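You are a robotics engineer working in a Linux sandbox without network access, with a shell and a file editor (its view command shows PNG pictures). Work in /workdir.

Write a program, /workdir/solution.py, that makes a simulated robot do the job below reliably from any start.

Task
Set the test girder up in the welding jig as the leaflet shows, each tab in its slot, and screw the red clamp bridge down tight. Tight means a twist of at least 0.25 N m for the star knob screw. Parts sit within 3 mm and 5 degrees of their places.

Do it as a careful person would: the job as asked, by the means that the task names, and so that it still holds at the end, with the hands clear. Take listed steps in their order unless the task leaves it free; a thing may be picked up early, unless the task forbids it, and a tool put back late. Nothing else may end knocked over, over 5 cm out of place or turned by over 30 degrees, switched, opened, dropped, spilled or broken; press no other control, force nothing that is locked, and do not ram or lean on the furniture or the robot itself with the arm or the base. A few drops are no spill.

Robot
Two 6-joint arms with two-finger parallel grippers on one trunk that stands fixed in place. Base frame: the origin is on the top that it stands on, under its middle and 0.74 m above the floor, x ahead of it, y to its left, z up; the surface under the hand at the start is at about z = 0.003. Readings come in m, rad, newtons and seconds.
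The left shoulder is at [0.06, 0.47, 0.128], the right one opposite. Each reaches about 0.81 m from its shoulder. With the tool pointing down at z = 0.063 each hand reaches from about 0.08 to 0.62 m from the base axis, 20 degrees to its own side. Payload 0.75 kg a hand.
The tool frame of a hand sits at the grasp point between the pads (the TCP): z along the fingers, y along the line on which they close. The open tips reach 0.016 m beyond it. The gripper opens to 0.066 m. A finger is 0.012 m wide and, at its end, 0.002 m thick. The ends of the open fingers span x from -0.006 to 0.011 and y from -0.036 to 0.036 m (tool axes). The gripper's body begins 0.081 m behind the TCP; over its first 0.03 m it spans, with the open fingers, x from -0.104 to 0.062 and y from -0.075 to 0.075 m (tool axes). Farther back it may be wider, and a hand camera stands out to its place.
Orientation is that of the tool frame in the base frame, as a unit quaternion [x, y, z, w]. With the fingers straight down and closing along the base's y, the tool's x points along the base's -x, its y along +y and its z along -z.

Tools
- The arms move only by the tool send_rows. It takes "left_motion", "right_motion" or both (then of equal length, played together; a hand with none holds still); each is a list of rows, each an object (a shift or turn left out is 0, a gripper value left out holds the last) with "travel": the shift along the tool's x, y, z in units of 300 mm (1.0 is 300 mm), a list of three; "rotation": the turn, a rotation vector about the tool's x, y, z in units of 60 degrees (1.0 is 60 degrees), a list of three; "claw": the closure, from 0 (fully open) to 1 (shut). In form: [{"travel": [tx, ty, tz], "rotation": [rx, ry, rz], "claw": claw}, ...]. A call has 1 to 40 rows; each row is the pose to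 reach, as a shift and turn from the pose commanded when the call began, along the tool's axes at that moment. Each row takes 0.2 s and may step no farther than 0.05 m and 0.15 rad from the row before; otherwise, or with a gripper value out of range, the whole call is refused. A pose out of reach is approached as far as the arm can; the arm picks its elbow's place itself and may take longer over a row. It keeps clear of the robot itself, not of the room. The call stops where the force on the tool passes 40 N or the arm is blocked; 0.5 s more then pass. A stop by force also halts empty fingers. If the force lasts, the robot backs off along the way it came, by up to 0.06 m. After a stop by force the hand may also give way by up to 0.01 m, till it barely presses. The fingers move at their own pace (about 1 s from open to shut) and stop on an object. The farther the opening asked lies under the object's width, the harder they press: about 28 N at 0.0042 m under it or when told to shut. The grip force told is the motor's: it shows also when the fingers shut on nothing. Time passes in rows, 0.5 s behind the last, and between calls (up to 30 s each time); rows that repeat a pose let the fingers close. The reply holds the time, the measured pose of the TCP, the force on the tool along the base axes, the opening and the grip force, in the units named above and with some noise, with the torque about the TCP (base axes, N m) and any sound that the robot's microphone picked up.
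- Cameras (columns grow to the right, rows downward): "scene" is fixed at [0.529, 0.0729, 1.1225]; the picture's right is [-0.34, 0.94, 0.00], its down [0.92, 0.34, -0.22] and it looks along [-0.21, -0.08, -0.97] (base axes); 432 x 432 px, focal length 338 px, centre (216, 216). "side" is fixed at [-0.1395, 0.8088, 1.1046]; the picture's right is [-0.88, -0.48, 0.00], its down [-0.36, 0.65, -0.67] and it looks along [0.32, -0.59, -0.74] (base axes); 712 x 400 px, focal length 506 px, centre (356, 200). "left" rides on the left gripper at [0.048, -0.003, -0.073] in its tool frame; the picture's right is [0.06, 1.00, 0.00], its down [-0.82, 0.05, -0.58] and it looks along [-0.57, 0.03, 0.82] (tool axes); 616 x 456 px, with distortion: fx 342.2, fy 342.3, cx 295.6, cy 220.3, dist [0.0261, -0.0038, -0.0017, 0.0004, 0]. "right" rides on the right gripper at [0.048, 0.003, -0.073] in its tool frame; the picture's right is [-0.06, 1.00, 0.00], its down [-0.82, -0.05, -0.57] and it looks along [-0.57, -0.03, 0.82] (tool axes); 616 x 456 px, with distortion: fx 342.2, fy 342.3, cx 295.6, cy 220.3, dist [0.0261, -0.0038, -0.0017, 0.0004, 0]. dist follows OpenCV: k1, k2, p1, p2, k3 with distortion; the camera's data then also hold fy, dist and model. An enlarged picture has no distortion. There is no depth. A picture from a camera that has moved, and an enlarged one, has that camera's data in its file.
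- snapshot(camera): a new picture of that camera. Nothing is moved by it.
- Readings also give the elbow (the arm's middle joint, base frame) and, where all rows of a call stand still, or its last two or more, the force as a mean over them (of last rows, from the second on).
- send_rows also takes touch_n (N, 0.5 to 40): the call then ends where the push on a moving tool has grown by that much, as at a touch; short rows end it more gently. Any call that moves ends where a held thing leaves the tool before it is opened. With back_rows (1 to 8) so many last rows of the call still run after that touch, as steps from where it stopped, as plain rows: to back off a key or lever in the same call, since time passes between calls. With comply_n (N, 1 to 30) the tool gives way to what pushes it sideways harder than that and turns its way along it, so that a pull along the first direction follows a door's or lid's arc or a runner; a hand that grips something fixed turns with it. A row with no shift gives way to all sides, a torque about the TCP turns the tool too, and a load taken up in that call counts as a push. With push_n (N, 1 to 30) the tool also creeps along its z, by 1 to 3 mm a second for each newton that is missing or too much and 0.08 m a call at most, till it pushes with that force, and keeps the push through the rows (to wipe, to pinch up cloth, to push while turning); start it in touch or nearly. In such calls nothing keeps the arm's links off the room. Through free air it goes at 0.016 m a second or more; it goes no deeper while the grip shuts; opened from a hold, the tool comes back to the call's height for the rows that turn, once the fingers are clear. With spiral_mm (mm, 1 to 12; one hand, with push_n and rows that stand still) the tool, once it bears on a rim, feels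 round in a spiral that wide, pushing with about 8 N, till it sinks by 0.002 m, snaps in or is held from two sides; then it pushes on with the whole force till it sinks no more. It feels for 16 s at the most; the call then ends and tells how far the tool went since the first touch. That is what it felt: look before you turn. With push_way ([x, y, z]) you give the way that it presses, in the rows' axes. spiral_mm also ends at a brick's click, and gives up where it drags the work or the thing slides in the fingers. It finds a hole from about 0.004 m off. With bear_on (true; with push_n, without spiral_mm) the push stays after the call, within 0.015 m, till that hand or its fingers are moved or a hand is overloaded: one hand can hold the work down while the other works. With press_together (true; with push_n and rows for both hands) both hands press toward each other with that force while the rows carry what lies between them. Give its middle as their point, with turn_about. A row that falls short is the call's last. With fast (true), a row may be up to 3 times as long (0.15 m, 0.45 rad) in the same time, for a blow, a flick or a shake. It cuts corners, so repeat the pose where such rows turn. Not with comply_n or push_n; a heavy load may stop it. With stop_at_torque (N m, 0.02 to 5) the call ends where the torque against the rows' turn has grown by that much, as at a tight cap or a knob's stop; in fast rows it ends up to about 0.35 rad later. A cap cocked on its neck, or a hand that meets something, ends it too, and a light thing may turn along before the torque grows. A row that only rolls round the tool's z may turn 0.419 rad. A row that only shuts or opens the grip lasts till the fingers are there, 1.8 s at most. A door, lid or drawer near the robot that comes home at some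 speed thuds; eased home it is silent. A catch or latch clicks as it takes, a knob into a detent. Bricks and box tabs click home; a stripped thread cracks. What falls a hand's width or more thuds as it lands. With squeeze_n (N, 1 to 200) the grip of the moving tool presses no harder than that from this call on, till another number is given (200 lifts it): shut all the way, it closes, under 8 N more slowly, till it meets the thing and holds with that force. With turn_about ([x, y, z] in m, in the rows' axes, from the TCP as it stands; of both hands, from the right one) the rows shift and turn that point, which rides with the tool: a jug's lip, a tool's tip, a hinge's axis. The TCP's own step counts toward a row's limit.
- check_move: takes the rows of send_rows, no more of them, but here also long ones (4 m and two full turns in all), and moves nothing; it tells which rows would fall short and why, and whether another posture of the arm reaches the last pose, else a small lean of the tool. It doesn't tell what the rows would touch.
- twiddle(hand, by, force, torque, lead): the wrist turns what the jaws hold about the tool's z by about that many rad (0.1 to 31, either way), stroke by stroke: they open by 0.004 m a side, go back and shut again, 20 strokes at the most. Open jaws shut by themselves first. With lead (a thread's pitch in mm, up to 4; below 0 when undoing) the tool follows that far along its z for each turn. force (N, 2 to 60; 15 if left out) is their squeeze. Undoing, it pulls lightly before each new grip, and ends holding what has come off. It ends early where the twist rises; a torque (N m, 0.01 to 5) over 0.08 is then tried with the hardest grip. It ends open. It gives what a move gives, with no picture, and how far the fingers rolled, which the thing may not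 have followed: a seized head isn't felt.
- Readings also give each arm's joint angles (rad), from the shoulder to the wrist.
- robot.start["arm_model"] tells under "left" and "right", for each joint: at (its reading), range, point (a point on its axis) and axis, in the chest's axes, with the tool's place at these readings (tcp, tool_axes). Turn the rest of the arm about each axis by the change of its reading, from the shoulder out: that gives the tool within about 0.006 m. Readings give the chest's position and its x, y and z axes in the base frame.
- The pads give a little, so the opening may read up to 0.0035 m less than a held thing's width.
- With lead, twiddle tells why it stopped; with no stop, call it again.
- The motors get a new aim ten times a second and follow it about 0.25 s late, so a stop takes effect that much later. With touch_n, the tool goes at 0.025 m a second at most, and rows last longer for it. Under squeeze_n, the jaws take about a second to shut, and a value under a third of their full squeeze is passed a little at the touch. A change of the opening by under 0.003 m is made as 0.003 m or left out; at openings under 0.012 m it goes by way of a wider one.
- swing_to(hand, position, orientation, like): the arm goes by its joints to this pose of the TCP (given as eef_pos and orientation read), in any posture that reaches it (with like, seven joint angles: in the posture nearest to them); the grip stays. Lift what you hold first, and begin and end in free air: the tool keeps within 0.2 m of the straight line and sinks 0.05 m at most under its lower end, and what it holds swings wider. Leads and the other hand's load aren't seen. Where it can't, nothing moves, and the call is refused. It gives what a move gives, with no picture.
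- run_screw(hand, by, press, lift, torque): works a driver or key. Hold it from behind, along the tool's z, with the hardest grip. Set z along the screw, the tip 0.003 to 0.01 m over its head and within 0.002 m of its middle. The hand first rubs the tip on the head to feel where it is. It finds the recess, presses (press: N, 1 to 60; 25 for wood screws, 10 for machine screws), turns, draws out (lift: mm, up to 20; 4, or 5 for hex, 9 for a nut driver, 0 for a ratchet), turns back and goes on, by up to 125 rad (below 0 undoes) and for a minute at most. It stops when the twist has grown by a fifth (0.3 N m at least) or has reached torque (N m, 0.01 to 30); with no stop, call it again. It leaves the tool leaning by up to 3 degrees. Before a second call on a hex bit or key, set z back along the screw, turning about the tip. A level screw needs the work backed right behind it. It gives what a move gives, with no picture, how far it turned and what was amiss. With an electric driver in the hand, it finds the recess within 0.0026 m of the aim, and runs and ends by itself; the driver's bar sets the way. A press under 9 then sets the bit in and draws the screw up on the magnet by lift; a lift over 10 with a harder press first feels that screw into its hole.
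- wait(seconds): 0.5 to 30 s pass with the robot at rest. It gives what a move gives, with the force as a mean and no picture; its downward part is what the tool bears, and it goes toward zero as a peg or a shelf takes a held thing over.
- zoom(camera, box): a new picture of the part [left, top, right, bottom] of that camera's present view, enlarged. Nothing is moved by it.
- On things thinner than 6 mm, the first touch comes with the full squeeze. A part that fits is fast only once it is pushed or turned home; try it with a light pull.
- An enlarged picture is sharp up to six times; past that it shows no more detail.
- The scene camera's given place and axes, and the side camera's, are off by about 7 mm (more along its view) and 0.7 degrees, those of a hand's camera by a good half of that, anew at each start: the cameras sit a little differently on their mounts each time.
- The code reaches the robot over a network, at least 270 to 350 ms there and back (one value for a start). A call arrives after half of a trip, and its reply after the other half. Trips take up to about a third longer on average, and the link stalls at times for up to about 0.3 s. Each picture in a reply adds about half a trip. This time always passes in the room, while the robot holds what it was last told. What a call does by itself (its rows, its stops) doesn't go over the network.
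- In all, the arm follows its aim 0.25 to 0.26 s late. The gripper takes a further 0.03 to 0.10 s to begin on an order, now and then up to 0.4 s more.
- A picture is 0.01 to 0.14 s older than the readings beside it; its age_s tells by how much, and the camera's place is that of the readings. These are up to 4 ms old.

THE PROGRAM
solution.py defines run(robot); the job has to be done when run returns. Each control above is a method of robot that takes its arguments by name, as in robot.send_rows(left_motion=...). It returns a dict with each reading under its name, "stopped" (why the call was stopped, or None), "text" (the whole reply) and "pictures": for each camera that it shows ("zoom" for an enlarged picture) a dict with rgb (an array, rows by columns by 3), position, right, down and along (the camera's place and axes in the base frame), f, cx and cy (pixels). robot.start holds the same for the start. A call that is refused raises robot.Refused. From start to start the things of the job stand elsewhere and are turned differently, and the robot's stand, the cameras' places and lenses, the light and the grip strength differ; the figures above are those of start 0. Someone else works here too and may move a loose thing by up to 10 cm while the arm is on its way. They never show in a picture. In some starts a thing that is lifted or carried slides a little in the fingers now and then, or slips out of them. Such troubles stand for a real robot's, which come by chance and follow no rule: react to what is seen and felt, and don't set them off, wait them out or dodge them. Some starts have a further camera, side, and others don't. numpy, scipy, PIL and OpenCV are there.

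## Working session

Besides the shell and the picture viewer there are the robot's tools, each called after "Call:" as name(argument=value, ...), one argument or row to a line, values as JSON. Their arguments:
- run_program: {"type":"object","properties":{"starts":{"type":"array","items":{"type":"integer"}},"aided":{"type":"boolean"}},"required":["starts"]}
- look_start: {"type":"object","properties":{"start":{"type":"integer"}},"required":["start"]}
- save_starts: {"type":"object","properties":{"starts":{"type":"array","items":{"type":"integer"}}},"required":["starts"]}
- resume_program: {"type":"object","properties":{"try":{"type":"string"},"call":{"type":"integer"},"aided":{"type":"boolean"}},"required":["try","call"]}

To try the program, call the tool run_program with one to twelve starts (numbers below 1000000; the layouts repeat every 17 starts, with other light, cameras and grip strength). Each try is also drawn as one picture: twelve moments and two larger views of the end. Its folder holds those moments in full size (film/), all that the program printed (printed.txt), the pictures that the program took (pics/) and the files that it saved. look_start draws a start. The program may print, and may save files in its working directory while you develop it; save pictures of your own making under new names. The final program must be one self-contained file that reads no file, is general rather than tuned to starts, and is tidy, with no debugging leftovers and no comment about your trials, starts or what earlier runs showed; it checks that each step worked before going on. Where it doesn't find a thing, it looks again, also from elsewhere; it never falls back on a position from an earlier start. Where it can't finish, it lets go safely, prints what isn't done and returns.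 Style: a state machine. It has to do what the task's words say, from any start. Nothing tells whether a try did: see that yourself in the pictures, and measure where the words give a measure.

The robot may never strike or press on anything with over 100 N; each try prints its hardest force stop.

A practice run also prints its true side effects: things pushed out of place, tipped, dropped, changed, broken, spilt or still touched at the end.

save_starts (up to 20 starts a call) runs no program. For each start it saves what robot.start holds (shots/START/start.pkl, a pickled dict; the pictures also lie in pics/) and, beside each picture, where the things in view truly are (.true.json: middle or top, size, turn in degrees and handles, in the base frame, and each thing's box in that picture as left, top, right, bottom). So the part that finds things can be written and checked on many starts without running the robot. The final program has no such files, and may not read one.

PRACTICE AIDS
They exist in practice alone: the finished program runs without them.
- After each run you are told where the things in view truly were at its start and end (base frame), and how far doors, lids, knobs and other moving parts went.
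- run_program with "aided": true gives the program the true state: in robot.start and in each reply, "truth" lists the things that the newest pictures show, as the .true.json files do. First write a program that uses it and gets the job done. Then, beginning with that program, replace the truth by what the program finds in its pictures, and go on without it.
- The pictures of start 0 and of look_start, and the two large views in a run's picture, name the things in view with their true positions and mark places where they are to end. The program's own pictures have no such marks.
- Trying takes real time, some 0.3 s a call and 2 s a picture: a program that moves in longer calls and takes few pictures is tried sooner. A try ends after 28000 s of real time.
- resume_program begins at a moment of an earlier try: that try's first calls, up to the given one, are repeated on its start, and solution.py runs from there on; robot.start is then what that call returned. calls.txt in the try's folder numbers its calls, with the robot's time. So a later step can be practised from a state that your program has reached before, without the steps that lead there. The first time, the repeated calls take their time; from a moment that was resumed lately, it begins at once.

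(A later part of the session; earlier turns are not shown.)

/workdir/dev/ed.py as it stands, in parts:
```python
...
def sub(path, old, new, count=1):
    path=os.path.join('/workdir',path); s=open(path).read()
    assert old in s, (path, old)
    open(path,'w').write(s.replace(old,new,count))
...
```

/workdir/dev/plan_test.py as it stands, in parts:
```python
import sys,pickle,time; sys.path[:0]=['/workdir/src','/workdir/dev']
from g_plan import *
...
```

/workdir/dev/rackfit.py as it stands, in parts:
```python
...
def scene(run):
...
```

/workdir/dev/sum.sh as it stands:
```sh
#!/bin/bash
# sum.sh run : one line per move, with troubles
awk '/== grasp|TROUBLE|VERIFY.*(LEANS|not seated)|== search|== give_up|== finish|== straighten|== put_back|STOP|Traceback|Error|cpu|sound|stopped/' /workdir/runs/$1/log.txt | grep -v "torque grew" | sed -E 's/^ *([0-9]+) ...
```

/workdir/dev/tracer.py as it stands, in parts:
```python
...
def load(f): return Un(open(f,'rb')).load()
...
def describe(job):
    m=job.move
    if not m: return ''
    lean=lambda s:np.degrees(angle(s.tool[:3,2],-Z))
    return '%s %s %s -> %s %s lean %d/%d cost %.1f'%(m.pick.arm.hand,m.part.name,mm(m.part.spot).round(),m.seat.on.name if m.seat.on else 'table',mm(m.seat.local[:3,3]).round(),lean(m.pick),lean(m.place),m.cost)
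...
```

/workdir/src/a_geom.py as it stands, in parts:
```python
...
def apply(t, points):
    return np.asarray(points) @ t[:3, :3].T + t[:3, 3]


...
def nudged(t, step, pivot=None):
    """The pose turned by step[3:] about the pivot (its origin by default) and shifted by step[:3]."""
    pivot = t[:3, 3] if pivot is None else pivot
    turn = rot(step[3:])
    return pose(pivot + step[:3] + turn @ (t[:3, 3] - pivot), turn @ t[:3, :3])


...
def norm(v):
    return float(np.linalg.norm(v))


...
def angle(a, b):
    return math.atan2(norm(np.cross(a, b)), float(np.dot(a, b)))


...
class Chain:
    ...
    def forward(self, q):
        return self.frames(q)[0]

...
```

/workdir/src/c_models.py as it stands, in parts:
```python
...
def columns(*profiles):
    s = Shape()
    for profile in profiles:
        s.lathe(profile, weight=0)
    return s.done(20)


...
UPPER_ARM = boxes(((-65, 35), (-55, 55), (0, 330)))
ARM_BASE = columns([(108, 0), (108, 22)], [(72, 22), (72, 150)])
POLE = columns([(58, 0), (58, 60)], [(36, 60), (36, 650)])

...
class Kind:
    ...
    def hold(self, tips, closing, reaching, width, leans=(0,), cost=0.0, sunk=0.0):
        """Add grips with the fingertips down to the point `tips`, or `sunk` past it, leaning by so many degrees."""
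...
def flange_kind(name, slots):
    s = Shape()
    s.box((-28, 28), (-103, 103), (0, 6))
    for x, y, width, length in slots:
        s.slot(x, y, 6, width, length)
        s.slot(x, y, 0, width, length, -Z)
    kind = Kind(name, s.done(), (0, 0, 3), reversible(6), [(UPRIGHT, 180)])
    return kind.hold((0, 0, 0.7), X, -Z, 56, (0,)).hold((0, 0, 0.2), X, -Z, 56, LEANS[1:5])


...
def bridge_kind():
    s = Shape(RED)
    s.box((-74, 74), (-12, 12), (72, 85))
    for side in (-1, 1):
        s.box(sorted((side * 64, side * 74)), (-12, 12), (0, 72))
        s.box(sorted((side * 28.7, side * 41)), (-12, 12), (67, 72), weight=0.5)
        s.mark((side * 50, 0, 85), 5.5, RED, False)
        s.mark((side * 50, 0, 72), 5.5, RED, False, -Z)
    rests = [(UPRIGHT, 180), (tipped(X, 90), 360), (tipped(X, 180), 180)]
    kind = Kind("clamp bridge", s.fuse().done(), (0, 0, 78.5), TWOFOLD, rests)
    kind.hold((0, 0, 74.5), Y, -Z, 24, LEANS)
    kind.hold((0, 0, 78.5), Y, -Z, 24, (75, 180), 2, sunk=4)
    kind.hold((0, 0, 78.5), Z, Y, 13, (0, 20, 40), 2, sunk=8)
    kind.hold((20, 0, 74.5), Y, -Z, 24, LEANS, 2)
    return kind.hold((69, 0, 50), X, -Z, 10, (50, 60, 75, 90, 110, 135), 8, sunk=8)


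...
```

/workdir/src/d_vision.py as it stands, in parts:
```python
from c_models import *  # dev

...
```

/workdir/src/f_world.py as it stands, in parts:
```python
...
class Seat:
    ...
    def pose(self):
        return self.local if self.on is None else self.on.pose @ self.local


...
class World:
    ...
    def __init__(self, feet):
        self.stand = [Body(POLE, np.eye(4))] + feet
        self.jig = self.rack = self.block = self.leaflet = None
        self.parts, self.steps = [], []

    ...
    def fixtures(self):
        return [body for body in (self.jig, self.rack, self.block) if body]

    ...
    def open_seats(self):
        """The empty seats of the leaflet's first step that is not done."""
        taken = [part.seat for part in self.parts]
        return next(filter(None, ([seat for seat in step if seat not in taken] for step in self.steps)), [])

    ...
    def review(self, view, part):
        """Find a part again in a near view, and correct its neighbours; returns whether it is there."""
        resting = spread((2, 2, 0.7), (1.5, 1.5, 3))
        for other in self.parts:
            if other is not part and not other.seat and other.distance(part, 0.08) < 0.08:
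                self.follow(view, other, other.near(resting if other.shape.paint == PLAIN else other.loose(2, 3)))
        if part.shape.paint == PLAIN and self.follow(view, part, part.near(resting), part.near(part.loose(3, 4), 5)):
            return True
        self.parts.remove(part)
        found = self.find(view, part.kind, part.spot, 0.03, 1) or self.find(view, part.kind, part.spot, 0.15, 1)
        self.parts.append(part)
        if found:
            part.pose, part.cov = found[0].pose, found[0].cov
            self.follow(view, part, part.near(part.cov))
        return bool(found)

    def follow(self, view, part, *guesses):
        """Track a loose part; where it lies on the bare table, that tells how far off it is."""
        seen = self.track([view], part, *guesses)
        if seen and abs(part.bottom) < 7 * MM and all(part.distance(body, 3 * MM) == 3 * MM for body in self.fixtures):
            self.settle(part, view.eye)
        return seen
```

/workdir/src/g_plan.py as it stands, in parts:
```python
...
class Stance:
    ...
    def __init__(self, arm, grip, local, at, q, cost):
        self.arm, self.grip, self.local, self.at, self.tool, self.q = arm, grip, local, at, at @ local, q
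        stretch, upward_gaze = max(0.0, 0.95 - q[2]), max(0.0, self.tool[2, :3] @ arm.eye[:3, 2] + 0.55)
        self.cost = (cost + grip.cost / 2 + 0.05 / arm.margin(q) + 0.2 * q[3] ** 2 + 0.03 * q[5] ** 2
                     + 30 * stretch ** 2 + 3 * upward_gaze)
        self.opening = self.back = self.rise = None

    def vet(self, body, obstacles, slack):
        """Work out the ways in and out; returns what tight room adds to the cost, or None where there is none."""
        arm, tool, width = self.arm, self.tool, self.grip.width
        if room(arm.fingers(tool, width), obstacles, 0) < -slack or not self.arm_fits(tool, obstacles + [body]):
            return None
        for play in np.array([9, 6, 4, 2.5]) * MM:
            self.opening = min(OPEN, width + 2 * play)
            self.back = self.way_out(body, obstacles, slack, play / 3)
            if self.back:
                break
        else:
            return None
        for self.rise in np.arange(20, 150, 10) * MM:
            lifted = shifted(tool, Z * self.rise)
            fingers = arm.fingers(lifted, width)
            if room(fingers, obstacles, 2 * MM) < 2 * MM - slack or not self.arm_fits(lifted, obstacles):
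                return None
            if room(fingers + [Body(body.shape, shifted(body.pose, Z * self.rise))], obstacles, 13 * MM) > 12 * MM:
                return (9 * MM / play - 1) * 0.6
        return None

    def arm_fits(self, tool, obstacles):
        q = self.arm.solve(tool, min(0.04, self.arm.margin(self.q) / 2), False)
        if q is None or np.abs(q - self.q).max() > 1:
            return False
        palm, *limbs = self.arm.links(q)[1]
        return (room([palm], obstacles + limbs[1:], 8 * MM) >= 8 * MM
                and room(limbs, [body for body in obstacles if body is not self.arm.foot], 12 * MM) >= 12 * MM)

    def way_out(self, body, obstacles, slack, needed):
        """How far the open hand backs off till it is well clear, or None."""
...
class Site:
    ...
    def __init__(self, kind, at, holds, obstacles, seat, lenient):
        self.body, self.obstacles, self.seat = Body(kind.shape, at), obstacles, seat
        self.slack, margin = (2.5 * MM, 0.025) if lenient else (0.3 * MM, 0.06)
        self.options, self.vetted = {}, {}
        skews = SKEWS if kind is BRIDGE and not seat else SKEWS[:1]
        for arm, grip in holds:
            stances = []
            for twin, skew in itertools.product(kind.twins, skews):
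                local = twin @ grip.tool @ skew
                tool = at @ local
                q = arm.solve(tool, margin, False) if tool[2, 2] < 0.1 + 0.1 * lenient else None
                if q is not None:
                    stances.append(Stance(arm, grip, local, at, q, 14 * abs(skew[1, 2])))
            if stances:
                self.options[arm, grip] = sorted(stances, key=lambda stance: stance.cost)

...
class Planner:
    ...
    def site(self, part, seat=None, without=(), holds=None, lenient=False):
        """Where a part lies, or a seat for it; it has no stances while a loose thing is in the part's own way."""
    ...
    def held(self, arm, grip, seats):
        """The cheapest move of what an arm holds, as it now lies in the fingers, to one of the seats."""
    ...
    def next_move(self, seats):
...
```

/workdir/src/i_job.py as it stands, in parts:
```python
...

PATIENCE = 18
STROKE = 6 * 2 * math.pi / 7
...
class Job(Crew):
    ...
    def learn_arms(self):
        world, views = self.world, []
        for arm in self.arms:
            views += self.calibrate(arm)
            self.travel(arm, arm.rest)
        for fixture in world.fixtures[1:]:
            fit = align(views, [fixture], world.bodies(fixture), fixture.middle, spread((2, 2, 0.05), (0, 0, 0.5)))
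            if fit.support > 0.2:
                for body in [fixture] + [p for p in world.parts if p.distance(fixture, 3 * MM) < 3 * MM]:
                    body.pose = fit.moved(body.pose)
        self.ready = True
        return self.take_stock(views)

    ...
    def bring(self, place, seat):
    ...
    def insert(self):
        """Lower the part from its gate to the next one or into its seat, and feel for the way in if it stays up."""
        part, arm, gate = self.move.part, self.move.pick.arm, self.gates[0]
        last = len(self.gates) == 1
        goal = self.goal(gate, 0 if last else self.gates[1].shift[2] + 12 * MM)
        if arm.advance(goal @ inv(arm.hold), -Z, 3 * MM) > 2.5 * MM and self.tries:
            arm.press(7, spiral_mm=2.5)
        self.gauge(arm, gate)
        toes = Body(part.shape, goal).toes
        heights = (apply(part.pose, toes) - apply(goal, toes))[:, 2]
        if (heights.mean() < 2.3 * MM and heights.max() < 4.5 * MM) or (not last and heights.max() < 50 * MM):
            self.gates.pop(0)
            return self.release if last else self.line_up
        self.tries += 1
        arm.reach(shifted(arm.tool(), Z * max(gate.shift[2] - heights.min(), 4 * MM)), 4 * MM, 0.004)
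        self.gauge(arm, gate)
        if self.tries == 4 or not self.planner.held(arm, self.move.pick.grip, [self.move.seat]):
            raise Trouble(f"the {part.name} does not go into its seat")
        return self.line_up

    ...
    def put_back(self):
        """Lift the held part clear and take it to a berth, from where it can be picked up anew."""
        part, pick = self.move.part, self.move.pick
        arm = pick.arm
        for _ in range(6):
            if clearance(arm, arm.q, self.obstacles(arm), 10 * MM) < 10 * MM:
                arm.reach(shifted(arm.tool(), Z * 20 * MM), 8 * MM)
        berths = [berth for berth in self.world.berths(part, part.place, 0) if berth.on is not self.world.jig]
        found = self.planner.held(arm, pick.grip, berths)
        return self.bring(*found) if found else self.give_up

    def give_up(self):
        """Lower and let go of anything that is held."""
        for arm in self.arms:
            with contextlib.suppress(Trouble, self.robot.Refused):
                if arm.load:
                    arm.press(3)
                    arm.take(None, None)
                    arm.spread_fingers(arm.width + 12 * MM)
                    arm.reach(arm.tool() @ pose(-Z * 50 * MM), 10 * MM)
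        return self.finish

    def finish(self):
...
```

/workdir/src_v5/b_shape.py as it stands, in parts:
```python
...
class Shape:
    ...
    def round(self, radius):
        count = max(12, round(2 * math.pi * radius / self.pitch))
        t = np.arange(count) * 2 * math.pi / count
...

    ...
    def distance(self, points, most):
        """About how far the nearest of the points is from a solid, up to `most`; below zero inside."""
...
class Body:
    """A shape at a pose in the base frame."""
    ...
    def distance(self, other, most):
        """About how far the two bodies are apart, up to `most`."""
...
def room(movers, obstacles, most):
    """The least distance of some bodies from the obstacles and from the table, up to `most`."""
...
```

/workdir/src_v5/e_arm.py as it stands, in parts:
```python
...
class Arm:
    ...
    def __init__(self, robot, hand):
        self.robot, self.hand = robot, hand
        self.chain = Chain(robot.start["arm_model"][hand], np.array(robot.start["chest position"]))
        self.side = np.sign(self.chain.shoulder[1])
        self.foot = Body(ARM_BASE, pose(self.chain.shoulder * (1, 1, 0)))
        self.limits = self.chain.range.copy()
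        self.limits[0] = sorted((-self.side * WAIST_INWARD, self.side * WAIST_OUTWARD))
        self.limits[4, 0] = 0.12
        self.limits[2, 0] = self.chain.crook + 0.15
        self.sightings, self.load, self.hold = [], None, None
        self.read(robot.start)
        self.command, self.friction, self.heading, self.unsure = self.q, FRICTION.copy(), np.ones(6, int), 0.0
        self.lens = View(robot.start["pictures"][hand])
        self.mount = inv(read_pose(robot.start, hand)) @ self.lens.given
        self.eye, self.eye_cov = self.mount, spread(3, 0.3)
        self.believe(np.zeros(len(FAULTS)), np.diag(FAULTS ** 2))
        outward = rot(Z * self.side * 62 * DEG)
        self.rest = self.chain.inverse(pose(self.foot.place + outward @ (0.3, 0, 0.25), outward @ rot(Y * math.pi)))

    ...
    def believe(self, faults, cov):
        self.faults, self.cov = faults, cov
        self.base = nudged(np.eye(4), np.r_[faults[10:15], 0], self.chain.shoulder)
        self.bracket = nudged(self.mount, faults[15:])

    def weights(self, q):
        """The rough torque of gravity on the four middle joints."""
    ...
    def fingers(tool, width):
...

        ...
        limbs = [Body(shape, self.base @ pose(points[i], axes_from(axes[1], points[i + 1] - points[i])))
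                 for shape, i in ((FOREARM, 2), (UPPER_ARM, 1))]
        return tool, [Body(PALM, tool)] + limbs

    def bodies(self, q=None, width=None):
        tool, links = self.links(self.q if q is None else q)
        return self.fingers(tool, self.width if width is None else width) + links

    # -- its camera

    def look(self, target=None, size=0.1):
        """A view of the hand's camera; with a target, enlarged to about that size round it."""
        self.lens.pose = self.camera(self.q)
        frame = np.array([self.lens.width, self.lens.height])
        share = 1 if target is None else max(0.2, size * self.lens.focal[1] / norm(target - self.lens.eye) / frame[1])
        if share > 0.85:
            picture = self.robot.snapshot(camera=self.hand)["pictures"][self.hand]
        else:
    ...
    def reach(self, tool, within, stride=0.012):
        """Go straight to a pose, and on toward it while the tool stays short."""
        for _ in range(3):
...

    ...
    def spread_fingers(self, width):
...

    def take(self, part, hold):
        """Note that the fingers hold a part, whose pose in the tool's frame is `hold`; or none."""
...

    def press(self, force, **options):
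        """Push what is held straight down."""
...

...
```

```bash
cd /workdir; cp -r src src_v6; cat dev/ed.py; cat > /tmp/e.py <<'E'
import sys; sys.path.insert(0,'/workdir/dev')
from ed import *
sub('c_models','''ARM_BASE = columns([(108, 0), (108, 22)], [(72, 22), (72, 150)])
POLE = columns([(58, 0), (58, 60)], [(36, 60), (36, 650)])''','''ARM_BASE = columns([(108, 0), (108, 22)], [(92, 22), (92, 65)], [(72, 65), (72, 150)])
POLE = columns([(52, 0), (52, 70)], [(44, 70), (44, 130)], [(32, 130), (32, 650)])
# The robot lets no hand into this cylinder round an arm's foot.
GUARD_RADIUS, GUARD_HEIGHT = 118 * MM, 90 * MM''')
sub('c_models','''    return kind.hold((0, 0, 0.7), X, -Z, 56, (0,)).hold((0, 0, 0.2), X, -Z, 56, LEANS[1:5])''','''    for y in (0, 15, 30, 45):
        kind.hold((0, y, 0.7), X, -Z, 56, LEANS[:5], (y / 25) ** 2)
    return kind''')
sub('e_arm','''        self.foot = Body(ARM_BASE, pose(self.chain.shoulder * (1, 1, 0)))
''','''        self.footing = self.chain.shoulder * (1, 1, 0)
        self.foot = Body(ARM_BASE, pose(self.footing))
''')
sub('e_arm','''        self.bracket = nudged(self.mount, faults[15:])
''','''        self.bracket = nudged(self.mount, faults[15:])
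        self.foot.pose = pose(self.footing + faults[10:13] * (1, 1, 0))
''')
sub('e_arm','''    # -- its camera
''','''    def guarded(self, q, width):
        """Whether the robot, going by its readings, would find the hand too near to the arm's foot."""
        tool = self.chain.forward(q)
        if norm(tool[:3, 3] - self.footing) > 0.3:
            return False
        points = np.vstack([apply(body.pose, body.shape.cloud) for body in self.fingers(tool, width) + [Body(PALM, tool)]])
        return (np.linalg.norm((points - self.footing)[points[:, 2] < GUARD_HEIGHT, :2], axis=1) < GUARD_RADIUS).any()

    # -- its camera
''')
sub('g_plan','''max(0.0, 0.95 - q[2])''','''max(0.0, 1.25 - q[2])''')
sub('g_plan','''+ 30 * stretch ** 2''','''+ 10 * stretch ** 2''')
sub('g_plan','''            self.back = self.way_out(body, obstacles, slack, play / 3)
''','''            self.back = not arm.guarded(self.q, self.opening) and self.way_out(body, obstacles, slack, play / 3)
''')
sub('g_plan','''        if q is None or np.abs(q - self.q).max() > 1:
            return False''','''        if q is None or np.abs(q - self.q).max() > 1 or self.arm.guarded(q, self.grip.width):
            return False''')
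sub('g_plan','''(2.5 * MM, 0.025) if lenient''','''(4 * MM, 0.025) if lenient''')
sub('f_world','''        self.stand = [Body(POLE, np.eye(4))] + feet
''','''        self.pole = Body(POLE, np.eye(4))
        self.stand = [self.pole] + feet
''')
sub('i_job','''        for fixture in world.fixtures[1:]:
''','''        world.pole.pose = pose(np.mean([arm.foot.place - arm.footing for arm in self.arms], axis=0))
        for fixture in world.fixtures[1:]:
''')
sub('i_job','''        heights = (apply(part.pose, toes) - apply(goal, toes))[:, 2]
        if (heights.mean() < 2.3 * MM and heights.max() < 4.5 * MM) or (not last and heights.max() < 50 * MM):
''','''        heights = (apply(part.pose, toes) - apply(goal, toes))[:, 2]
        # Fingertips that reach past the part's underside touch down first; it then falls that little way.
        fall = min(4 * MM, -room(arm.fingers(goal @ inv(arm.hold), arm.width), self.world.fixtures, 0))
        if max(heights.mean(), heights.max() - 2.2 * MM) < 2.3 * MM + fall or (not last and heights.max() < 50 * MM):
''')
sub('i_job','''        return self.bring(*found) if found else self.give_up

    def give_up(self):
        """Lower and let go of anything that is held."""
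        for arm in self.arms:
            with contextlib.suppress(Trouble, self.robot.Refused):
                if arm.load:
                    arm.press(3)
                    arm.take(None, None)
                    arm.spread_fingers(arm.width + 12 * MM)
                    arm.reach(arm.tool() @ pose(-Z * 50 * MM), 10 * MM)
        return self.finish
''','''        if found:
            return self.bring(*found)
        self.let_go(arm)
        return self.recover

    def let_go(self, arm):
        """Lower what an arm holds until it touches, and open the fingers."""
        arm.press(3)
        arm.spread_fingers(arm.width + 12 * MM)
        arm.reach(arm.tool() @ pose(-Z * 50 * MM), 10 * MM)

    def give_up(self):
        for arm in self.arms:
            with contextlib.suppress(Trouble, self.robot.Refused):
                if arm.load:
                    self.let_go(arm)
            arm.take(None, None)
        return self.finish
''')
sub('i_job','PATIENCE = 18','PATIENCE = 24')
E
python /tmp/e.py; python dev/plan_test.py 17 18 21 25 & python dev/plan_test.py 27 28 29 32; wait
```

```text
import os
def sub(path, old, new, count=1):
    path=os.path.join('/workdir',path); s=open(path).read()
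    assert old in s, (path, old)
    open(path,'w').write(s.replace(old,new,count))
def cut(path, start, end, new):
    path=os.path.join('/workdir',path); s=open(path).read(); i=s.index(start); j=s.index(end,i) if end else len(s)
    open(path,'w').write(s[:i]+new+s[j:])
17 L0 3 disc:R0.2[0,0|9,9] disc:R0.3[0,0|9,9] disc:R0.3[9,10|9,9] disc:R0.4[20,20|9,9] disc:R0.6[9,10|9,9] disc:R1.2[23,29|9,9] stud:R0.2[0,0|9,9] flan:L0.4[0,0|5,5] web:L0.3[0,0|9,9] stif:L0.3[0,0|9,9] stif:L0.4[0,0|9,9] stif:L0.5[0,0|9,9] stif:L0.6[10,10|9,9] plat:L0.3[0,0|5,5] plat:L0.6[20,20|5,5] flan:L0.3[0,0|5,5] brid:R0.4[0,0|9,9] scre:R1.4[40,29|9,9] scre:R2.2[37,50|9,9]
18 L1 9 disc:L0.1[0,0|9,9] disc:L0.7[16,20|9,9] disc:R1.1[34,40|9,9] disc:L2.2[38,40|9,9] disc>block:R5.6[7,10|9,9] disc:L0.8[20,20|9,9] scre>block:R1.0[16,0|9,9] disc:R0.7[16,20|9,9] stud:R0.4[20,20|9,9] flan:L0.3[0,0|5,5] web:L0.3[0,0|9,9] stif:L0.2[0,0|9,9] stif:L0.2[0,0|9,9] stif:L0.3[10,10|9,9] stif:L0.3[0,0|9,9] plat:L0.2[0,0|5,5] plat:L0.3[0,0|5,5] flan:L0.3[0,0|5,5] brid>block:R7.2[0,0|9,9] brid:L1.0[29,29|9,9] scre:R1.6[40,40|9,9] scre:R2.0[20,59|9,9]
27 L10 15 disc:L0.3[9,10|9,9] disc:L0.4[9,10|9,9] disc:R0.5[9,10|9,9] disc:L1.0[29,29|9,9] disc:R1.3[18,40|9,9] stud:R0.3[9,10|9,9] flan:L0.3[0,0|5,5] web:L0.3[0,0|9,9] stif:L0.2[0,0|9,9] stif:L0.2[0,0|9,9] stif:L0.3[0,0|9,9] stif:L0.4[0,0|9,9] plat:L0.2[0,0|5,5] plat:L0.3[0,0|5,5] flan:L0.3[0,0|5,5] brid>block:R7.4[0,0|9,9] brid:L1.1[29,29|9,9] scre:R2.3[28,59|9,9] scre>block:R10.4[15,70|9,9](9s) scre:R1.4[40,40|9,9]
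28 L11 3 disc:R0.2[0,0|9,9] disc:R0.2[0,0|9,9] disc:R0.4[9,10|9,9] disc:R0.9[29,29|9,9] disc:R1.1[30,29|9,9] disc:L2.4[42,50|9,9] stud:R0.2[0,0|9,9] flan:L0.3[0,0|5,5] web:L0.3[0,0|9,9] stif:L0.2[0,0|9,9] stif:L0.3[0,0|9,9] stif:L0.4[0,0|9,9] stif:L0.4[0,0|9,9] plat:L0.2[0,0|5,5] plat:L0.4[10,10|5,5] flan:L0.3[0,0|5,5] brid:R2.6[19,20|9,9] scre:R1.8[42,40|9,9] scre:L2.4[43,50|6,9]
29 L12 17 disc:L0.2[7,0|9,9] disc:R0.3[0,0|9,9] disc:R0.3[0,0|9,9] disc:R0.5[9,10|9,9] disc:L0.9[29,29|9,9] disc:R1.2[29,29|9,9] stud:R0.2[0,0|9,9] flan:L0.5[10,10|5,5] web:L0.3[0,0|9,9] stif:L0.2[0,0|9,9] stif:L0.3[10,10|9,9] stif:L0.4[0,0|9,9] stif:L0.4[0,0|9,9] plat:L0.2[0,0|5,5] plat:L0.4[0,0|5,5] flan:L0.3[0,0|5,5] brid>table:R7.2[20,20|9,9] brid:L0.6[20,20|9,9] scre:R2.7[40,50|9,9] scre>block:R10.2[12,70|5,9](10s) scre:R0.7[20,20|9,9]
32 L15 19 disc:L0.2[0,0|9,9] disc:L0.2[9,10|9,9] disc:R0.4[8,10|9,9] disc:R0.5[20,20|9,9] disc:R1.2[26,29|9,9] stud:R0.3[10,10|9,9] flan:L1.7[29,29|5,5] web:L0.3[0,0|9,9] stif:L0.2[0,0|9,9] stif:L0.2[0,0|9,9] stif:L0.3[0,0|9,9] stif:L0.4[0,0|9,9] plat:L0.2[0,0|5,5] plat:L0.3[0,0|5,5] flan:L0.3[0,0|5,5] brid>block:R14.6[30,29|9,9](5s) brid:L1.3[40,40|9,9] scre>block:R11.0[19,70|5,9](9s) scre:R1.4[40,40|9,9] NOPLAN:star k@[ 489. -240.   22.](0s)
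21 L4 68 disc:R0.2[0,0|9,9] disc:R0.2[1,0|9,9] disc:R0.3[0,0|9,9] disc:R0.3[11,10|9,9] disc:R0.4[9,10|9,9] disc>table:R12.6[0,36|4,9](13s) disc:L1.0[24,29|9,9] stud:R0.1[0,0|9,9] flan:L1.5[20,20|5,5] web:L1.3[29,29|9,9] stif>rack:L5.8[0,0|9,9] stif:R1.2[40,40|9,9] stif>rack:L5.8[0,0|9,9] stif:R1.2[40,40|9,9] stif:R0.5[0,0|9,9](33s) stif>rack:L5.8[0,0|9,9] stif:R1.2[40,40|9,9] stif:R0.6[0,0|9,9](13s) stif>rack:L5.9[0,0|9,9] stif:R1.2[40,40|9,9] plat:L0.6[10,10|5,5] plat:R1.0[29,29|5,5] flan:L1.3[29,29|5,5] brid:R3.1[30,29|9,9] scre:R1.9[31,50|9,9] scre:R2.1[33,49|9,9]
25 L8 12 disc:L0.2[6,0|9,9] disc:R0.3[0,0|9,9] disc:R0.5[19,20|9,9] disc:R0.7[20,20|9,9] disc:R2.8[23,40|9,9] disc:L3.6[40,40|9,9] stud:R0.3[0,0|9,9] flan:L0.3[0,0|5,5] web:L0.3[0,0|9,9] stif:L0.2[0,0|9,9] stif:L0.2[0,0|9,9] stif:L0.3[0,0|9,9] stif:L0.4[0,0|9,9] plat:L0.2[0,0|5,5] plat:L0.3[0,0|5,5] flan:L0.3[0,0|5,5] brid>table:R7.1[20,20|9,9] brid:L0.5[10,9|9,9] scre:R2.0[20,59|9,9] scre>block:R9.0[12,70|6,9](6s) scre:R1.3[40,40|9,9]Traceback (most recent call last):
  File "/tmp/e.py", line 3, in <module>
    sub('c_models','''ARM_BASE = columns([(108, 0), (108, 22)], [(72, 22), (72, 150)])
    ~~~^^^^^^^^^^^^^^^^^^^^^^^^^^^^^^^^^^^^^^^^^^^^^^^^^^^^^^^^^^^^^^^^^^^^^^^^^^^^^^^
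    POLE = columns([(58, 0), (58, 60)], [(36, 60), (36, 650)])''','''ARM_BASE = columns([(108, 0), (108, 22)], [(92, 22), (92, 65)], [(72, 65), (72, 150)])
    ^^^^^^^^^^^^^^^^^^^^^^^^^^^^^^^^^^^^^^^^^^^^^^^^^^^^^^^^^^^^^^^^^^^^^^^^^^^^^^^^^^^^^^^^^^^^^^^^^^^^^^^^^^^^^^^^^^^^^^^^^^^^^^^^^^^^^^^^^^^^^^^^^^^^^^^
    POLE = columns([(52, 0), (52, 70)], [(44, 70), (44, 130)], [(32, 130), (32, 650)])
    ^^^^^^^^^^^^^^^^^^^^^^^^^^^^^^^^^^^^^^^^^^^^^^^^^^^^^^^^^^^^^^^^^^^^^^^^^^^^^^^^^^
    # The robot lets no hand into this cylinder round an arm's foot.
    ^^^^^^^^^^^^^^^^^^^^^^^^^^^^^^^^^^^^^^^^^^^^^^^^^^^^^^^^^^^^^^^^
    GUARD_RADIUS, GUARD_HEIGHT = 118 * MM, 90 * MM''')
    ^^^^^^^^^^^^^^^^^^^^^^^^^^^^^^^^^^^^^^^^^^^^^^^^^^
  File "/workdir/dev/ed.py", line 3, in sub
    path=os.path.join('/workdir',path); s=open(path).read()
                                          ~~~~^^^^^^
FileNotFoundError: [Errno 2] No such file or directory: '/workdir/c_models'
```

```bash
cd /workdir; sed -i "s#path=os.path.join('/workdir',path); s=open#path=os.path.join('/workdir',path if '.' in path else 'src/'+path+'.py'); s=open#" dev/ed.py; python /tmp/e.py && { python dev/plan_test.py 17 18 21 25 19 20 22 23 > /tmp/a.txt & python dev/plan_test.py 27 28 29 32 24 26 30 31 > /tmp/b.txt; wait; }; cat /tmp/a.txt /tmp/b.txt | sed -E 's/ (disc|stud|stif|plat|web):[LR]0\.[0-9]\[[^]]*\]//g'
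```

```text
17 L0 4 disc:R1.4[23,29|9,9] flan:L0.4[10,10|5,5] stif:L1.1[10,10|9,9] stif:L1.5[10,10|9,9] plat:L1.0[29,29|5,5] flan:L0.4[10,10|5,5] brid:R0.6[10,10|9,9] scre:R1.4[40,29|9,9] scre:R2.2[37,50|9,9]
18 L1 10 disc:R2.1[34,40|9,9] disc:L3.6[38,40|9,9] disc>block:R6.8[5,10|9,9] disc:L1.9[29,29|4,9] scre>block:R1.0[25,20|9,9] flan:L0.5[20,20|5,5] flan:L0.3[0,0|5,5] brid>block:R7.5[0,0|9,9] brid:L1.3[40,40|9,9] scre:R2.0[50,50|9,9] scre:R2.1[20,59|9,9]
21 L4 72 disc>table:R12.7[0,36|4,9](14s) disc:L1.1[24,29|9,9] flan:L1.6[29,29|5,5] web:L1.5[40,40|9,9] stif>rack:L6.4[0,0|9,9] stif:R1.8[40,40|9,9] stif>rack:L6.4[0,0|9,9] stif:R1.8[40,40|9,9](35s) stif>rack:L6.4[0,0|9,9] stif:R1.8[40,40|9,9](14s) stif>rack:L6.5[0,0|9,9] stif:R1.8[40,40|9,9] plat:R2.3[49,50|5,5] flan:L1.5[40,40|5,5] brid:R3.1[30,29|9,9] scre:R1.9[31,50|9,9] scre:R2.2[24,59|9,9]
25 L8 14 disc:R1.3[29,29|9,9] disc:R3.6[22,49|9,9] flan:L2.2[29,29|5,5] flan:L0.3[0,0|5,5] brid>table:R7.5[20,20|9,9] brid:L0.7[20,20|9,9] scre:R2.1[20,59|9,9] scre>block:R10.3[0,82|4,9](7s) scre:R1.4[40,40|9,9]
19 L2 5 disc:R1.3[29,29|9,9] disc:R3.2[27,29|9,9] flan:L0.3[0,0|5,5] flan:L0.3[0,0|5,5] brid:R2.6[13,10|9,9] scre:R2.1[42,40|9,9] scre:R2.4[32,59|9,9]
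20 L3 29 disc:R1.1[18,29|9,9] disc:R4.5[42,50|9,9] flan:L0.3[0,0|5,5] flan:L0.4[0,0|5,5] NOPLAN:clamp @[ 121. -344.   13.](15s) scre:R1.8[43,40|9,9] scre>block:R7.7[11,70|9,9](8s) scre:R0.5[20,20|9,9]
22 L5 3 disc:R1.2[29,29|9,9] disc:R3.7[40,40|9,9] flan:L0.3[0,0|5,5] flan:L0.3[0,0|5,5] brid:R5.7[19,20|9,9] scre:R2.1[22,59|9,9] scre:R2.3[23,59|9,9]
23 L6 4 disc:R1.5[35,29|9,9] flan:L0.4[0,0|5,5] flan:L0.3[0,0|5,5] brid:R3.3[10,10|9,9] scre:R0.7[19,20|9,9] scre:R5.1[9,82|2,9]
27 L10 15 disc:L1.0[29,29|9,9] disc:R1.3[18,40|9,9] flan:L2.3[29,29|5,5] flan:L0.3[0,0|5,5] brid>block:R7.6[0,0|9,9] brid:L1.4[40,40|9,9] scre:R2.4[28,59|9,9] scre>block:R10.9[24,70|9,9](9s) scre:R1.9[50,50|9,9]
28 L11 4 disc:R1.1[29,29|9,9] disc:R1.7[40,40|9,9] disc:L3.6[42,50|9,9] flan:L0.3[0,0|5,5] flan:L0.3[0,0|5,5] brid:R3.9[19,20|9,9] scre:R1.8[42,40|9,9] scre:L2.4[43,50|6,9]
29 L12 19 disc:R1.6[29,29|9,9] flan:L0.8[29,29|5,5] flan:L0.3[0,0|5,5] brid>table:R7.6[30,29|9,9] brid:L0.7[20,20|9,9] scre:R2.7[40,50|9,9] scre>block:R10.5[12,70|5,9](11s) scre:R1.0[29,29|9,9]
32 L15 21 disc:R1.0[20,20|9,9] disc:R1.2[26,29|9,9] flan:L4.7[40,40|2,5] flan:L0.3[0,0|5,5] brid>block:R14.7[30,29|9,9](5s) brid:L1.5[40,40|9,9] scre>block:R11.2[19,70|5,9](10s) scre:R1.8[50,50|9,9] NOPLAN:star k@[ 489. -240.   22.](0s)
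24 L7 13 disc:R1.3[29,29|9,9] disc:R3.7[40,40|9,9] flan:L0.3[0,0|5,5] flan:L0.3[0,0|5,5] brid:R3.8[9,10|9,9] scre:R2.3[22,59|9,9] scre:R6.0[12,70|4,9](8s)
26 L9 7 disc:L1.0[24,29|9,9] flan:L0.4[9,10|5,5] stif:L1.2[10,9|9,9] stif:L1.7[10,9|9,9] plat:L1.0[29,29|5,5] flan:L0.4[9,10|5,5] brid>block:R13.5[85,90|9,9] brid:R0.6[10,9|9,9] scre:R1.9[20,59|9,9] scre:R2.2[43,40|6,9]
30 L13 3 disc:R1.1[29,29|9,9] disc:L1.7[29,29|9,9] flan:L0.3[0,0|5,5] flan:L0.3[0,0|5,5] brid:R3.4[20,20|9,9] scre:R2.2[34,50|9,9] scre:R2.7[31,59|9,9]
31 L14 4 disc:L1.1[29,29|9,9] disc:R1.1[29,29|9,9] flan:L0.4[0,0|5,5] flan:L0.4[0,0|5,5] brid:R1.9[9,10|9,9] scre:R2.1[22,59|9,9] scre:R2.7[29,59|9,9]
```

```bash
cd /workdir; dev/sum.sh 022_start71 | tail -12; cat dev/why.py | head -50
```

```text
488 L stiffener [435 445 39] -> jig [16 -28 6] lean 1/0 c0.3
523 L stiffener [437 355 40] -> jig [-16 28 6] lean 0/0 c0.4
559 L stiffener [436 400 39] -> jig [-16 -28 6] lean 1/0 c0.4
595 L end plate [438 264 39] -> jig [0 96 6] lean 1/0 c0.2
636 L end plate [437 309 39] -> jig [0 -96 6] lean 10/10 c0.4
677 L top flange [300 376 23] -> jig [0 0 66] lean 0/0 c0.3
713 R clamp bridge [119 -334 12] -> block [-5 -60 46] lean 6/89 c6.8
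732 VERIFY clamp bridge not seated [3.6 -5.1 0.1] [-0 -0.3 -2 ]°
735 R clamp bridge [442 -270 124] -> jig [0 0 0] lean 10/10 c1.3
775 R screw [383 -464 24] -> jig [50 0 94] lean 40/40 c1.8
821 R screw [185 -314 20] -> jig [-50 0 94] lean 22/59 c2.2
1066 == finish 
from plan_test import *
import collections
def why(site):
    cnt=collections.Counter()
    for hold,opts in site.options.items():
        for s in opts:
            last=[]
            def tr(f,e,a):
                if f.f_code.co_name in('vet','way_out','arm_fits'):
                    def loc(f,e,a):
                        if e=='return' and not a and a!=0.0 or (e=='return' and a is False): last.append('%s:%d%s'%(f.f_code.co_name,f.f_lineno,'(b%d)'%(f.f_locals['back']*1000) if 'back' in f.f_locals else '(noik)' if f.f_locals.get('q',1) is None else ''))
                        return loc
                    return loc
            sys.settrace(tr); r=s.vet(site.body,site.obstacles,site.slack); sys.settrace(None)
            cnt[(hold[0].hand[0],hold[0] and site_kind.grips.index(hold[1]),'OK' if r is not None else ' '.join(last[-3:]))]+=1
    by=collections.defaultdict(list)
    for (h,g,r),c in cnt.items(): by[h,r].append(g)
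    for k,v in sorted(by.items()): print('   ',k,v)
n=int(sys.argv[1]); arms,w=setup(n); P=Planner(w,arms)
w.parts=[p for p in w.parts if p.spot[0]>-0.03]
for it in range(40):
    seats=w.open_seats()
    if not seats: break
    parts=[p for p in w.parts if p.kind is seats[0].kind and not p.seat]
    if not parts:
        p=Part(seats[0].kind,seats[0].pose,None); p.seat=seats[0]; w.parts.append(p); continue
    m=P.next_move(seats)
    if not m or m.cost>float(sys.argv[2]):
        p=m.part if m else parts[0]; site_kind=p.kind; print(p.name,p.spot*1000,seats[0].local[:3,3]*1000, 'yaw',np.degrees(math.atan2(p.pose[1,0],p.pose[0,0])).round()); print(' start'); why(P.site(p)); print(' end'); why(P.site(p,seats[0])); break
    m.part.pose=m.seat.pose; m.part.seat=m.seat if m.seat in seats else None
```

```bash
cd /workdir; ls runs/022_start71/ck | grep "^071"; cat > /tmp/t4.py <<'E'
import sys; sys.path.insert(0,'/workdir/dev')
from tracer import *
def fix(job):
    for a in job.arms:
        a.footing=a.chain.shoulder*(1,1,0); a.foot.shape=ARM_BASE; a.believe(a.faults,a.cov)
    w=job.world; w.pole=w.stand[0]; w.pole.pose=pose(np.mean([arm.foot.place - arm.footing for arm in job.arms], axis=0))
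    for p in w.parts:
        if not hasattr(p,'doubtful'): p.doubtful=False
if __name__=='__main__':
  job,_,_=load(sys.argv[1]); fix(job)
  m=job.move
  if m:
    p=m.pick; a=p.arm; print(describe(job),a.faults[10:13]*1000,p.opening,a.guarded(p.q,p.opening))
    t=a.chain.forward(p.q)
    for b in a.fingers(t,p.opening)+[Body(PALM,t)]:
        P=apply(b.pose,b.shape.cloud)-a.footing
        print([np.linalg.norm(P[P[:,2]<H,:2],axis=1).min(initial=1).round(3) for H in (.08,.09,.1,.12)])
  t=time.time(); job.move=job.planner.next_move(job.world.open_seats()); print(describe(job),time.time()-t)
E
python /tmp/t4.py runs/022_start71/ck/0713_grasp.pkl; python /tmp/t4.py runs/023_start86/ck/0388_grasp.pkl; python /tmp/t4.py runs/023_start93/ck/$(ls runs/023_start93/ck | grep grasp | tail -1);  python /tmp/t4.py runs/023_start85/ck/0282_search.pkl
```

```text
0711_choose.pkl
0711_inspect.pkl
0713_grasp.pkl
right clamp bridge [ 119. -334.   12.] -> block [ -5. -60.  46.] lean 6/89 cost 6.8 [ 1.39 -9.97  0.63] 0.031000000000000003 False
[np.float64(0.18), np.float64(0.18), np.float64(0.18), np.float64(0.18)]
[np.float64(0.126), np.float64(0.123), np.float64(0.121), np.float64(0.118)]
[np.float64(1.0), np.float64(1.0), np.float64(0.146), np.float64(0.095)]
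right clamp bridge [ 119. -334.   12.] -> block [ -5. -60.  46.] lean 6/89 cost 15.5 5.138773441314697
left bottom flange [241. 469.  22.] -> jig [0. 0. 0.] lean 0/0 cost 0.3 [ 15.58 -17.05  -0.91] 0.066 True
[np.float64(0.201), np.float64(0.201), np.float64(0.201), np.float64(0.201)]
[np.float64(0.113), np.float64(0.109), np.float64(0.106), np.float64(0.1)]
[np.float64(1.0), np.float64(1.0), np.float64(1.0), np.float64(0.104)]
left bottom flange [241. 469.  22.] -> jig [0. 0. 0.] lean 29/29 cost 1.2 0.31163740158081055
left bottom flange [219. 498.  22.] -> jig [0. 0. 0.] lean 10/10 cost 0.4 [ 0.78  9.97 -0.94] 0.066 True
[np.float64(0.197), np.float64(0.197), np.float64(0.197), np.float64(0.197)]
[np.float64(0.103), np.float64(0.1), np.float64(0.096), np.float64(0.091)]
[np.float64(1.0), np.float64(1.0), np.float64(0.148), np.float64(0.085)]
left bottom flange [219. 498.  22.] -> jig [0. 0. 0.] lean 19/20 cost 2.0 0.3817152976989746
 9.748677968978882
```

```bash
cd /workdir; cp /tmp/t4.py dev/replan.py; cat > dev/whyck.py <<'E'
from replan import *
import collections
def why(site,kind):
    cnt=collections.Counter()
    for hold,opts in site.options.items():
        for s in opts:
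            last=[]
            def tr(f,e,a):
                if f.f_code.co_name in('vet','way_out','arm_fits'):
                    def loc(f,e,a):
                        if e=='return' and not a and a!=0.0 or (e=='return' and a is False): last.append('%s:%d%s'%(f.f_code.co_name,f.f_lineno,'(b%d)'%(f.f_locals['back']*1000) if 'back' in f.f_locals else '(noik)' if f.f_locals.get('q',1) is None else ''))
                        return loc
                    return loc
            sys.settrace(tr); r=s.vet(site.body,site.obstacles,site.slack); sys.settrace(None)
            cnt[(hold[0].hand[0],kind.grips.index(hold[1]),'OK' if r is not None else ' '.join(last[-2:]))]+=1
    by=collections.defaultdict(list)
    for (h,g,r),c in cnt.items(): by[h,r].append(g)
    for k,v in sorted(by.items()): print('   ',k,v)
if __name__=='__main__':
    job,_,_=load(sys.argv[1]); fix(job); w=job.world; seats=w.open_seats(); print('pole',w.pole.place*1000)
    for p in w.parts:
        if p.kind is seats[0].kind and not p.seat:
            print(p.name,mm(p.spot),mm(p.place),'tilt',np.degrees(angle(p.pose[:3,2],Z)),'bottom',p.bottom*1000,'pole',p.distance(w.pole,.1)*1000)
            print([round(np.degrees(angle(g.tool[:3,2],-Z))) for g in p.kind.grips]); why(job.planner.site(p),p.kind)
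E
cd dev; python whyck.py ../runs/023_start85/ck/0282_search.pkl; ls ../runs/023_start85/ck | tail -4; grep -n "def vet" -A32 ../src/g_plan.py | grep -n "return" 
```

```text
pole [-24.07   8.46   0.  ]
stop disc [ 47.5 -21.3  21.3] [ 47.8 -20.9  28.3] tilt 175.905852857598 bottom 12.974959223586376 pole 5.8807045365798505
[60, 50, 40, 30, 20, 10, 0, 10, 20, 30, 40, 50, 60, 180, 150, 130, 110, 90, 75, 75, 90, 110, 130, 150, 180]
    ('l', 'arm_fits:146 vet:124') [15, 16, 21, 22]
    ('l', 'vet:124') [16, 17, 20, 21]
    ('r', 'arm_fits:146 vet:124') [14, 15, 16, 20, 21, 22]
    ('r', 'vet:124') [17, 20]
0280_choose.pkl
0280_search.pkl
0282_choose.pkl
0282_search.pkl
2:121-        """Work out the ways in and out; returns what tight room adds to the cost, or None where there is none."""
5:124-            return None
12:131-            return None
17:136-                return None
19:138-                return (9 * MM / play - 1) * 0.6
20:139-        return None
25:144-            return False
27:146-        return (room([palm], obstacles + limbs[1:], 8 * MM) >= 8 * MM
```

```bash
cd /workdir; cat > /tmp/e.py <<'E'
import sys; sys.path.insert(0,'/workdir/dev')
from ed import *
sub('c_models','''    kind.hold((0, 0, 78.5), Z, Y, 13, (0, 20, 40), 2, sunk=8)
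''','''    for x in (0, 20):
        kind.hold((x, 0, 78.5), Z, Y, 13, (0, 20, 40), 2 + x / 10, sunk=8)
''')
E
python /tmp/e.py; python dev/plan_test.py 20 | sed -E 's/ (disc|stud|stif|plat|web):[LR]0\.[0-9]\[[^]]*\]//g'; cd dev; python why.py 32 20; python - <<'E'
import json,glob,pickle
for k,T in pickle.load(open('/workdir/dev/pt32.pkl','rb')):
    if 'screw' in k or 'bridge' in k: print(k,(T[:3,3]*1000).round(),T[:3,2].round(2))
f=glob.glob('/workdir/shots/15/pics/*scene.true.json')[0]
t=json.load(open(f)); t=t if isinstance(t,list) else t['things']
for u in t:
    if any(w in u['name'] for w in('screw','bridge','block','leaflet')): print(u['name'],u['centre'],u.get('tilt'),u.get('turn'))
E
ls /workdir/dev/im32.png
```

```text
20 L3 18 disc:R1.1[18,29|9,9] disc:R4.5[42,50|9,9] flan:L0.3[0,0|5,5] flan:L0.4[0,0|5,5] brid>block:R18.7[13,90|4,9](5s) brid:R1.5[10,10|9,9] scre:R1.8[43,40|9,9] scre>block:R7.7[11,70|9,9](8s) scre:R0.5[20,20|9,9]
star knob screw [ 488.82 -239.88   21.79] [50.  0. 94.] yaw 110.0
 start
    ('r', 'arm_fits:146 vet:124') [16, 23]
    ('r', 'vet:124') [0, 1, 2, 3, 4, 9, 10, 11, 12, 13, 14, 15, 16, 17, 18, 19, 20, 21, 22, 23, 24]
    ('r', 'way_out:156(b0) way_out:156(b0) vet:131') [0, 2, 12, 14, 18, 19, 20, 21]
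 end
    ('l', 'OK') [0, 1, 2, 3, 4, 5, 6, 7, 8, 9, 10, 11, 12, 13, 14]
    ('l', 'arm_fits:144 vet:136') [1, 2]
    ('l', 'arm_fits:144(noik) vet:136') [2, 4, 5, 9, 10, 12]
    ('l', 'arm_fits:144(noik) way_out:156(b45) vet:131') [1, 3, 4, 9, 10, 11, 13]
    ('l', 'arm_fits:146 vet:124') [0, 1, 2, 3, 11, 12, 13, 14]
    ('l', 'arm_fits:146 way_out:156(b45) vet:131') [0, 14]
    ('l', 'vet:124') [0, 13, 14, 17, 18, 19, 20, 21, 22]
    ('r', 'OK') [0, 1, 2, 3, 11, 12, 13, 14]
    ('r', 'arm_fits:144 vet:136') [1]
    ('r', 'arm_fits:144(noik) vet:136') [1, 2, 3, 4, 9, 10, 11, 12]
    ('r', 'arm_fits:146 vet:124') [0, 12, 13, 14]
    ('r', 'vet:124') [17, 18, 19, 20, 21, 22]
clamp bridge [  82. -276.    2.] [-0.11  0.    0.99]
star knob screw [330. -26.  17.] [-0.97 -0.19  0.12]
star knob screw [ 482. -258.   19.] [0.34 0.93 0.15]
/workdir/dev/im32.png
```

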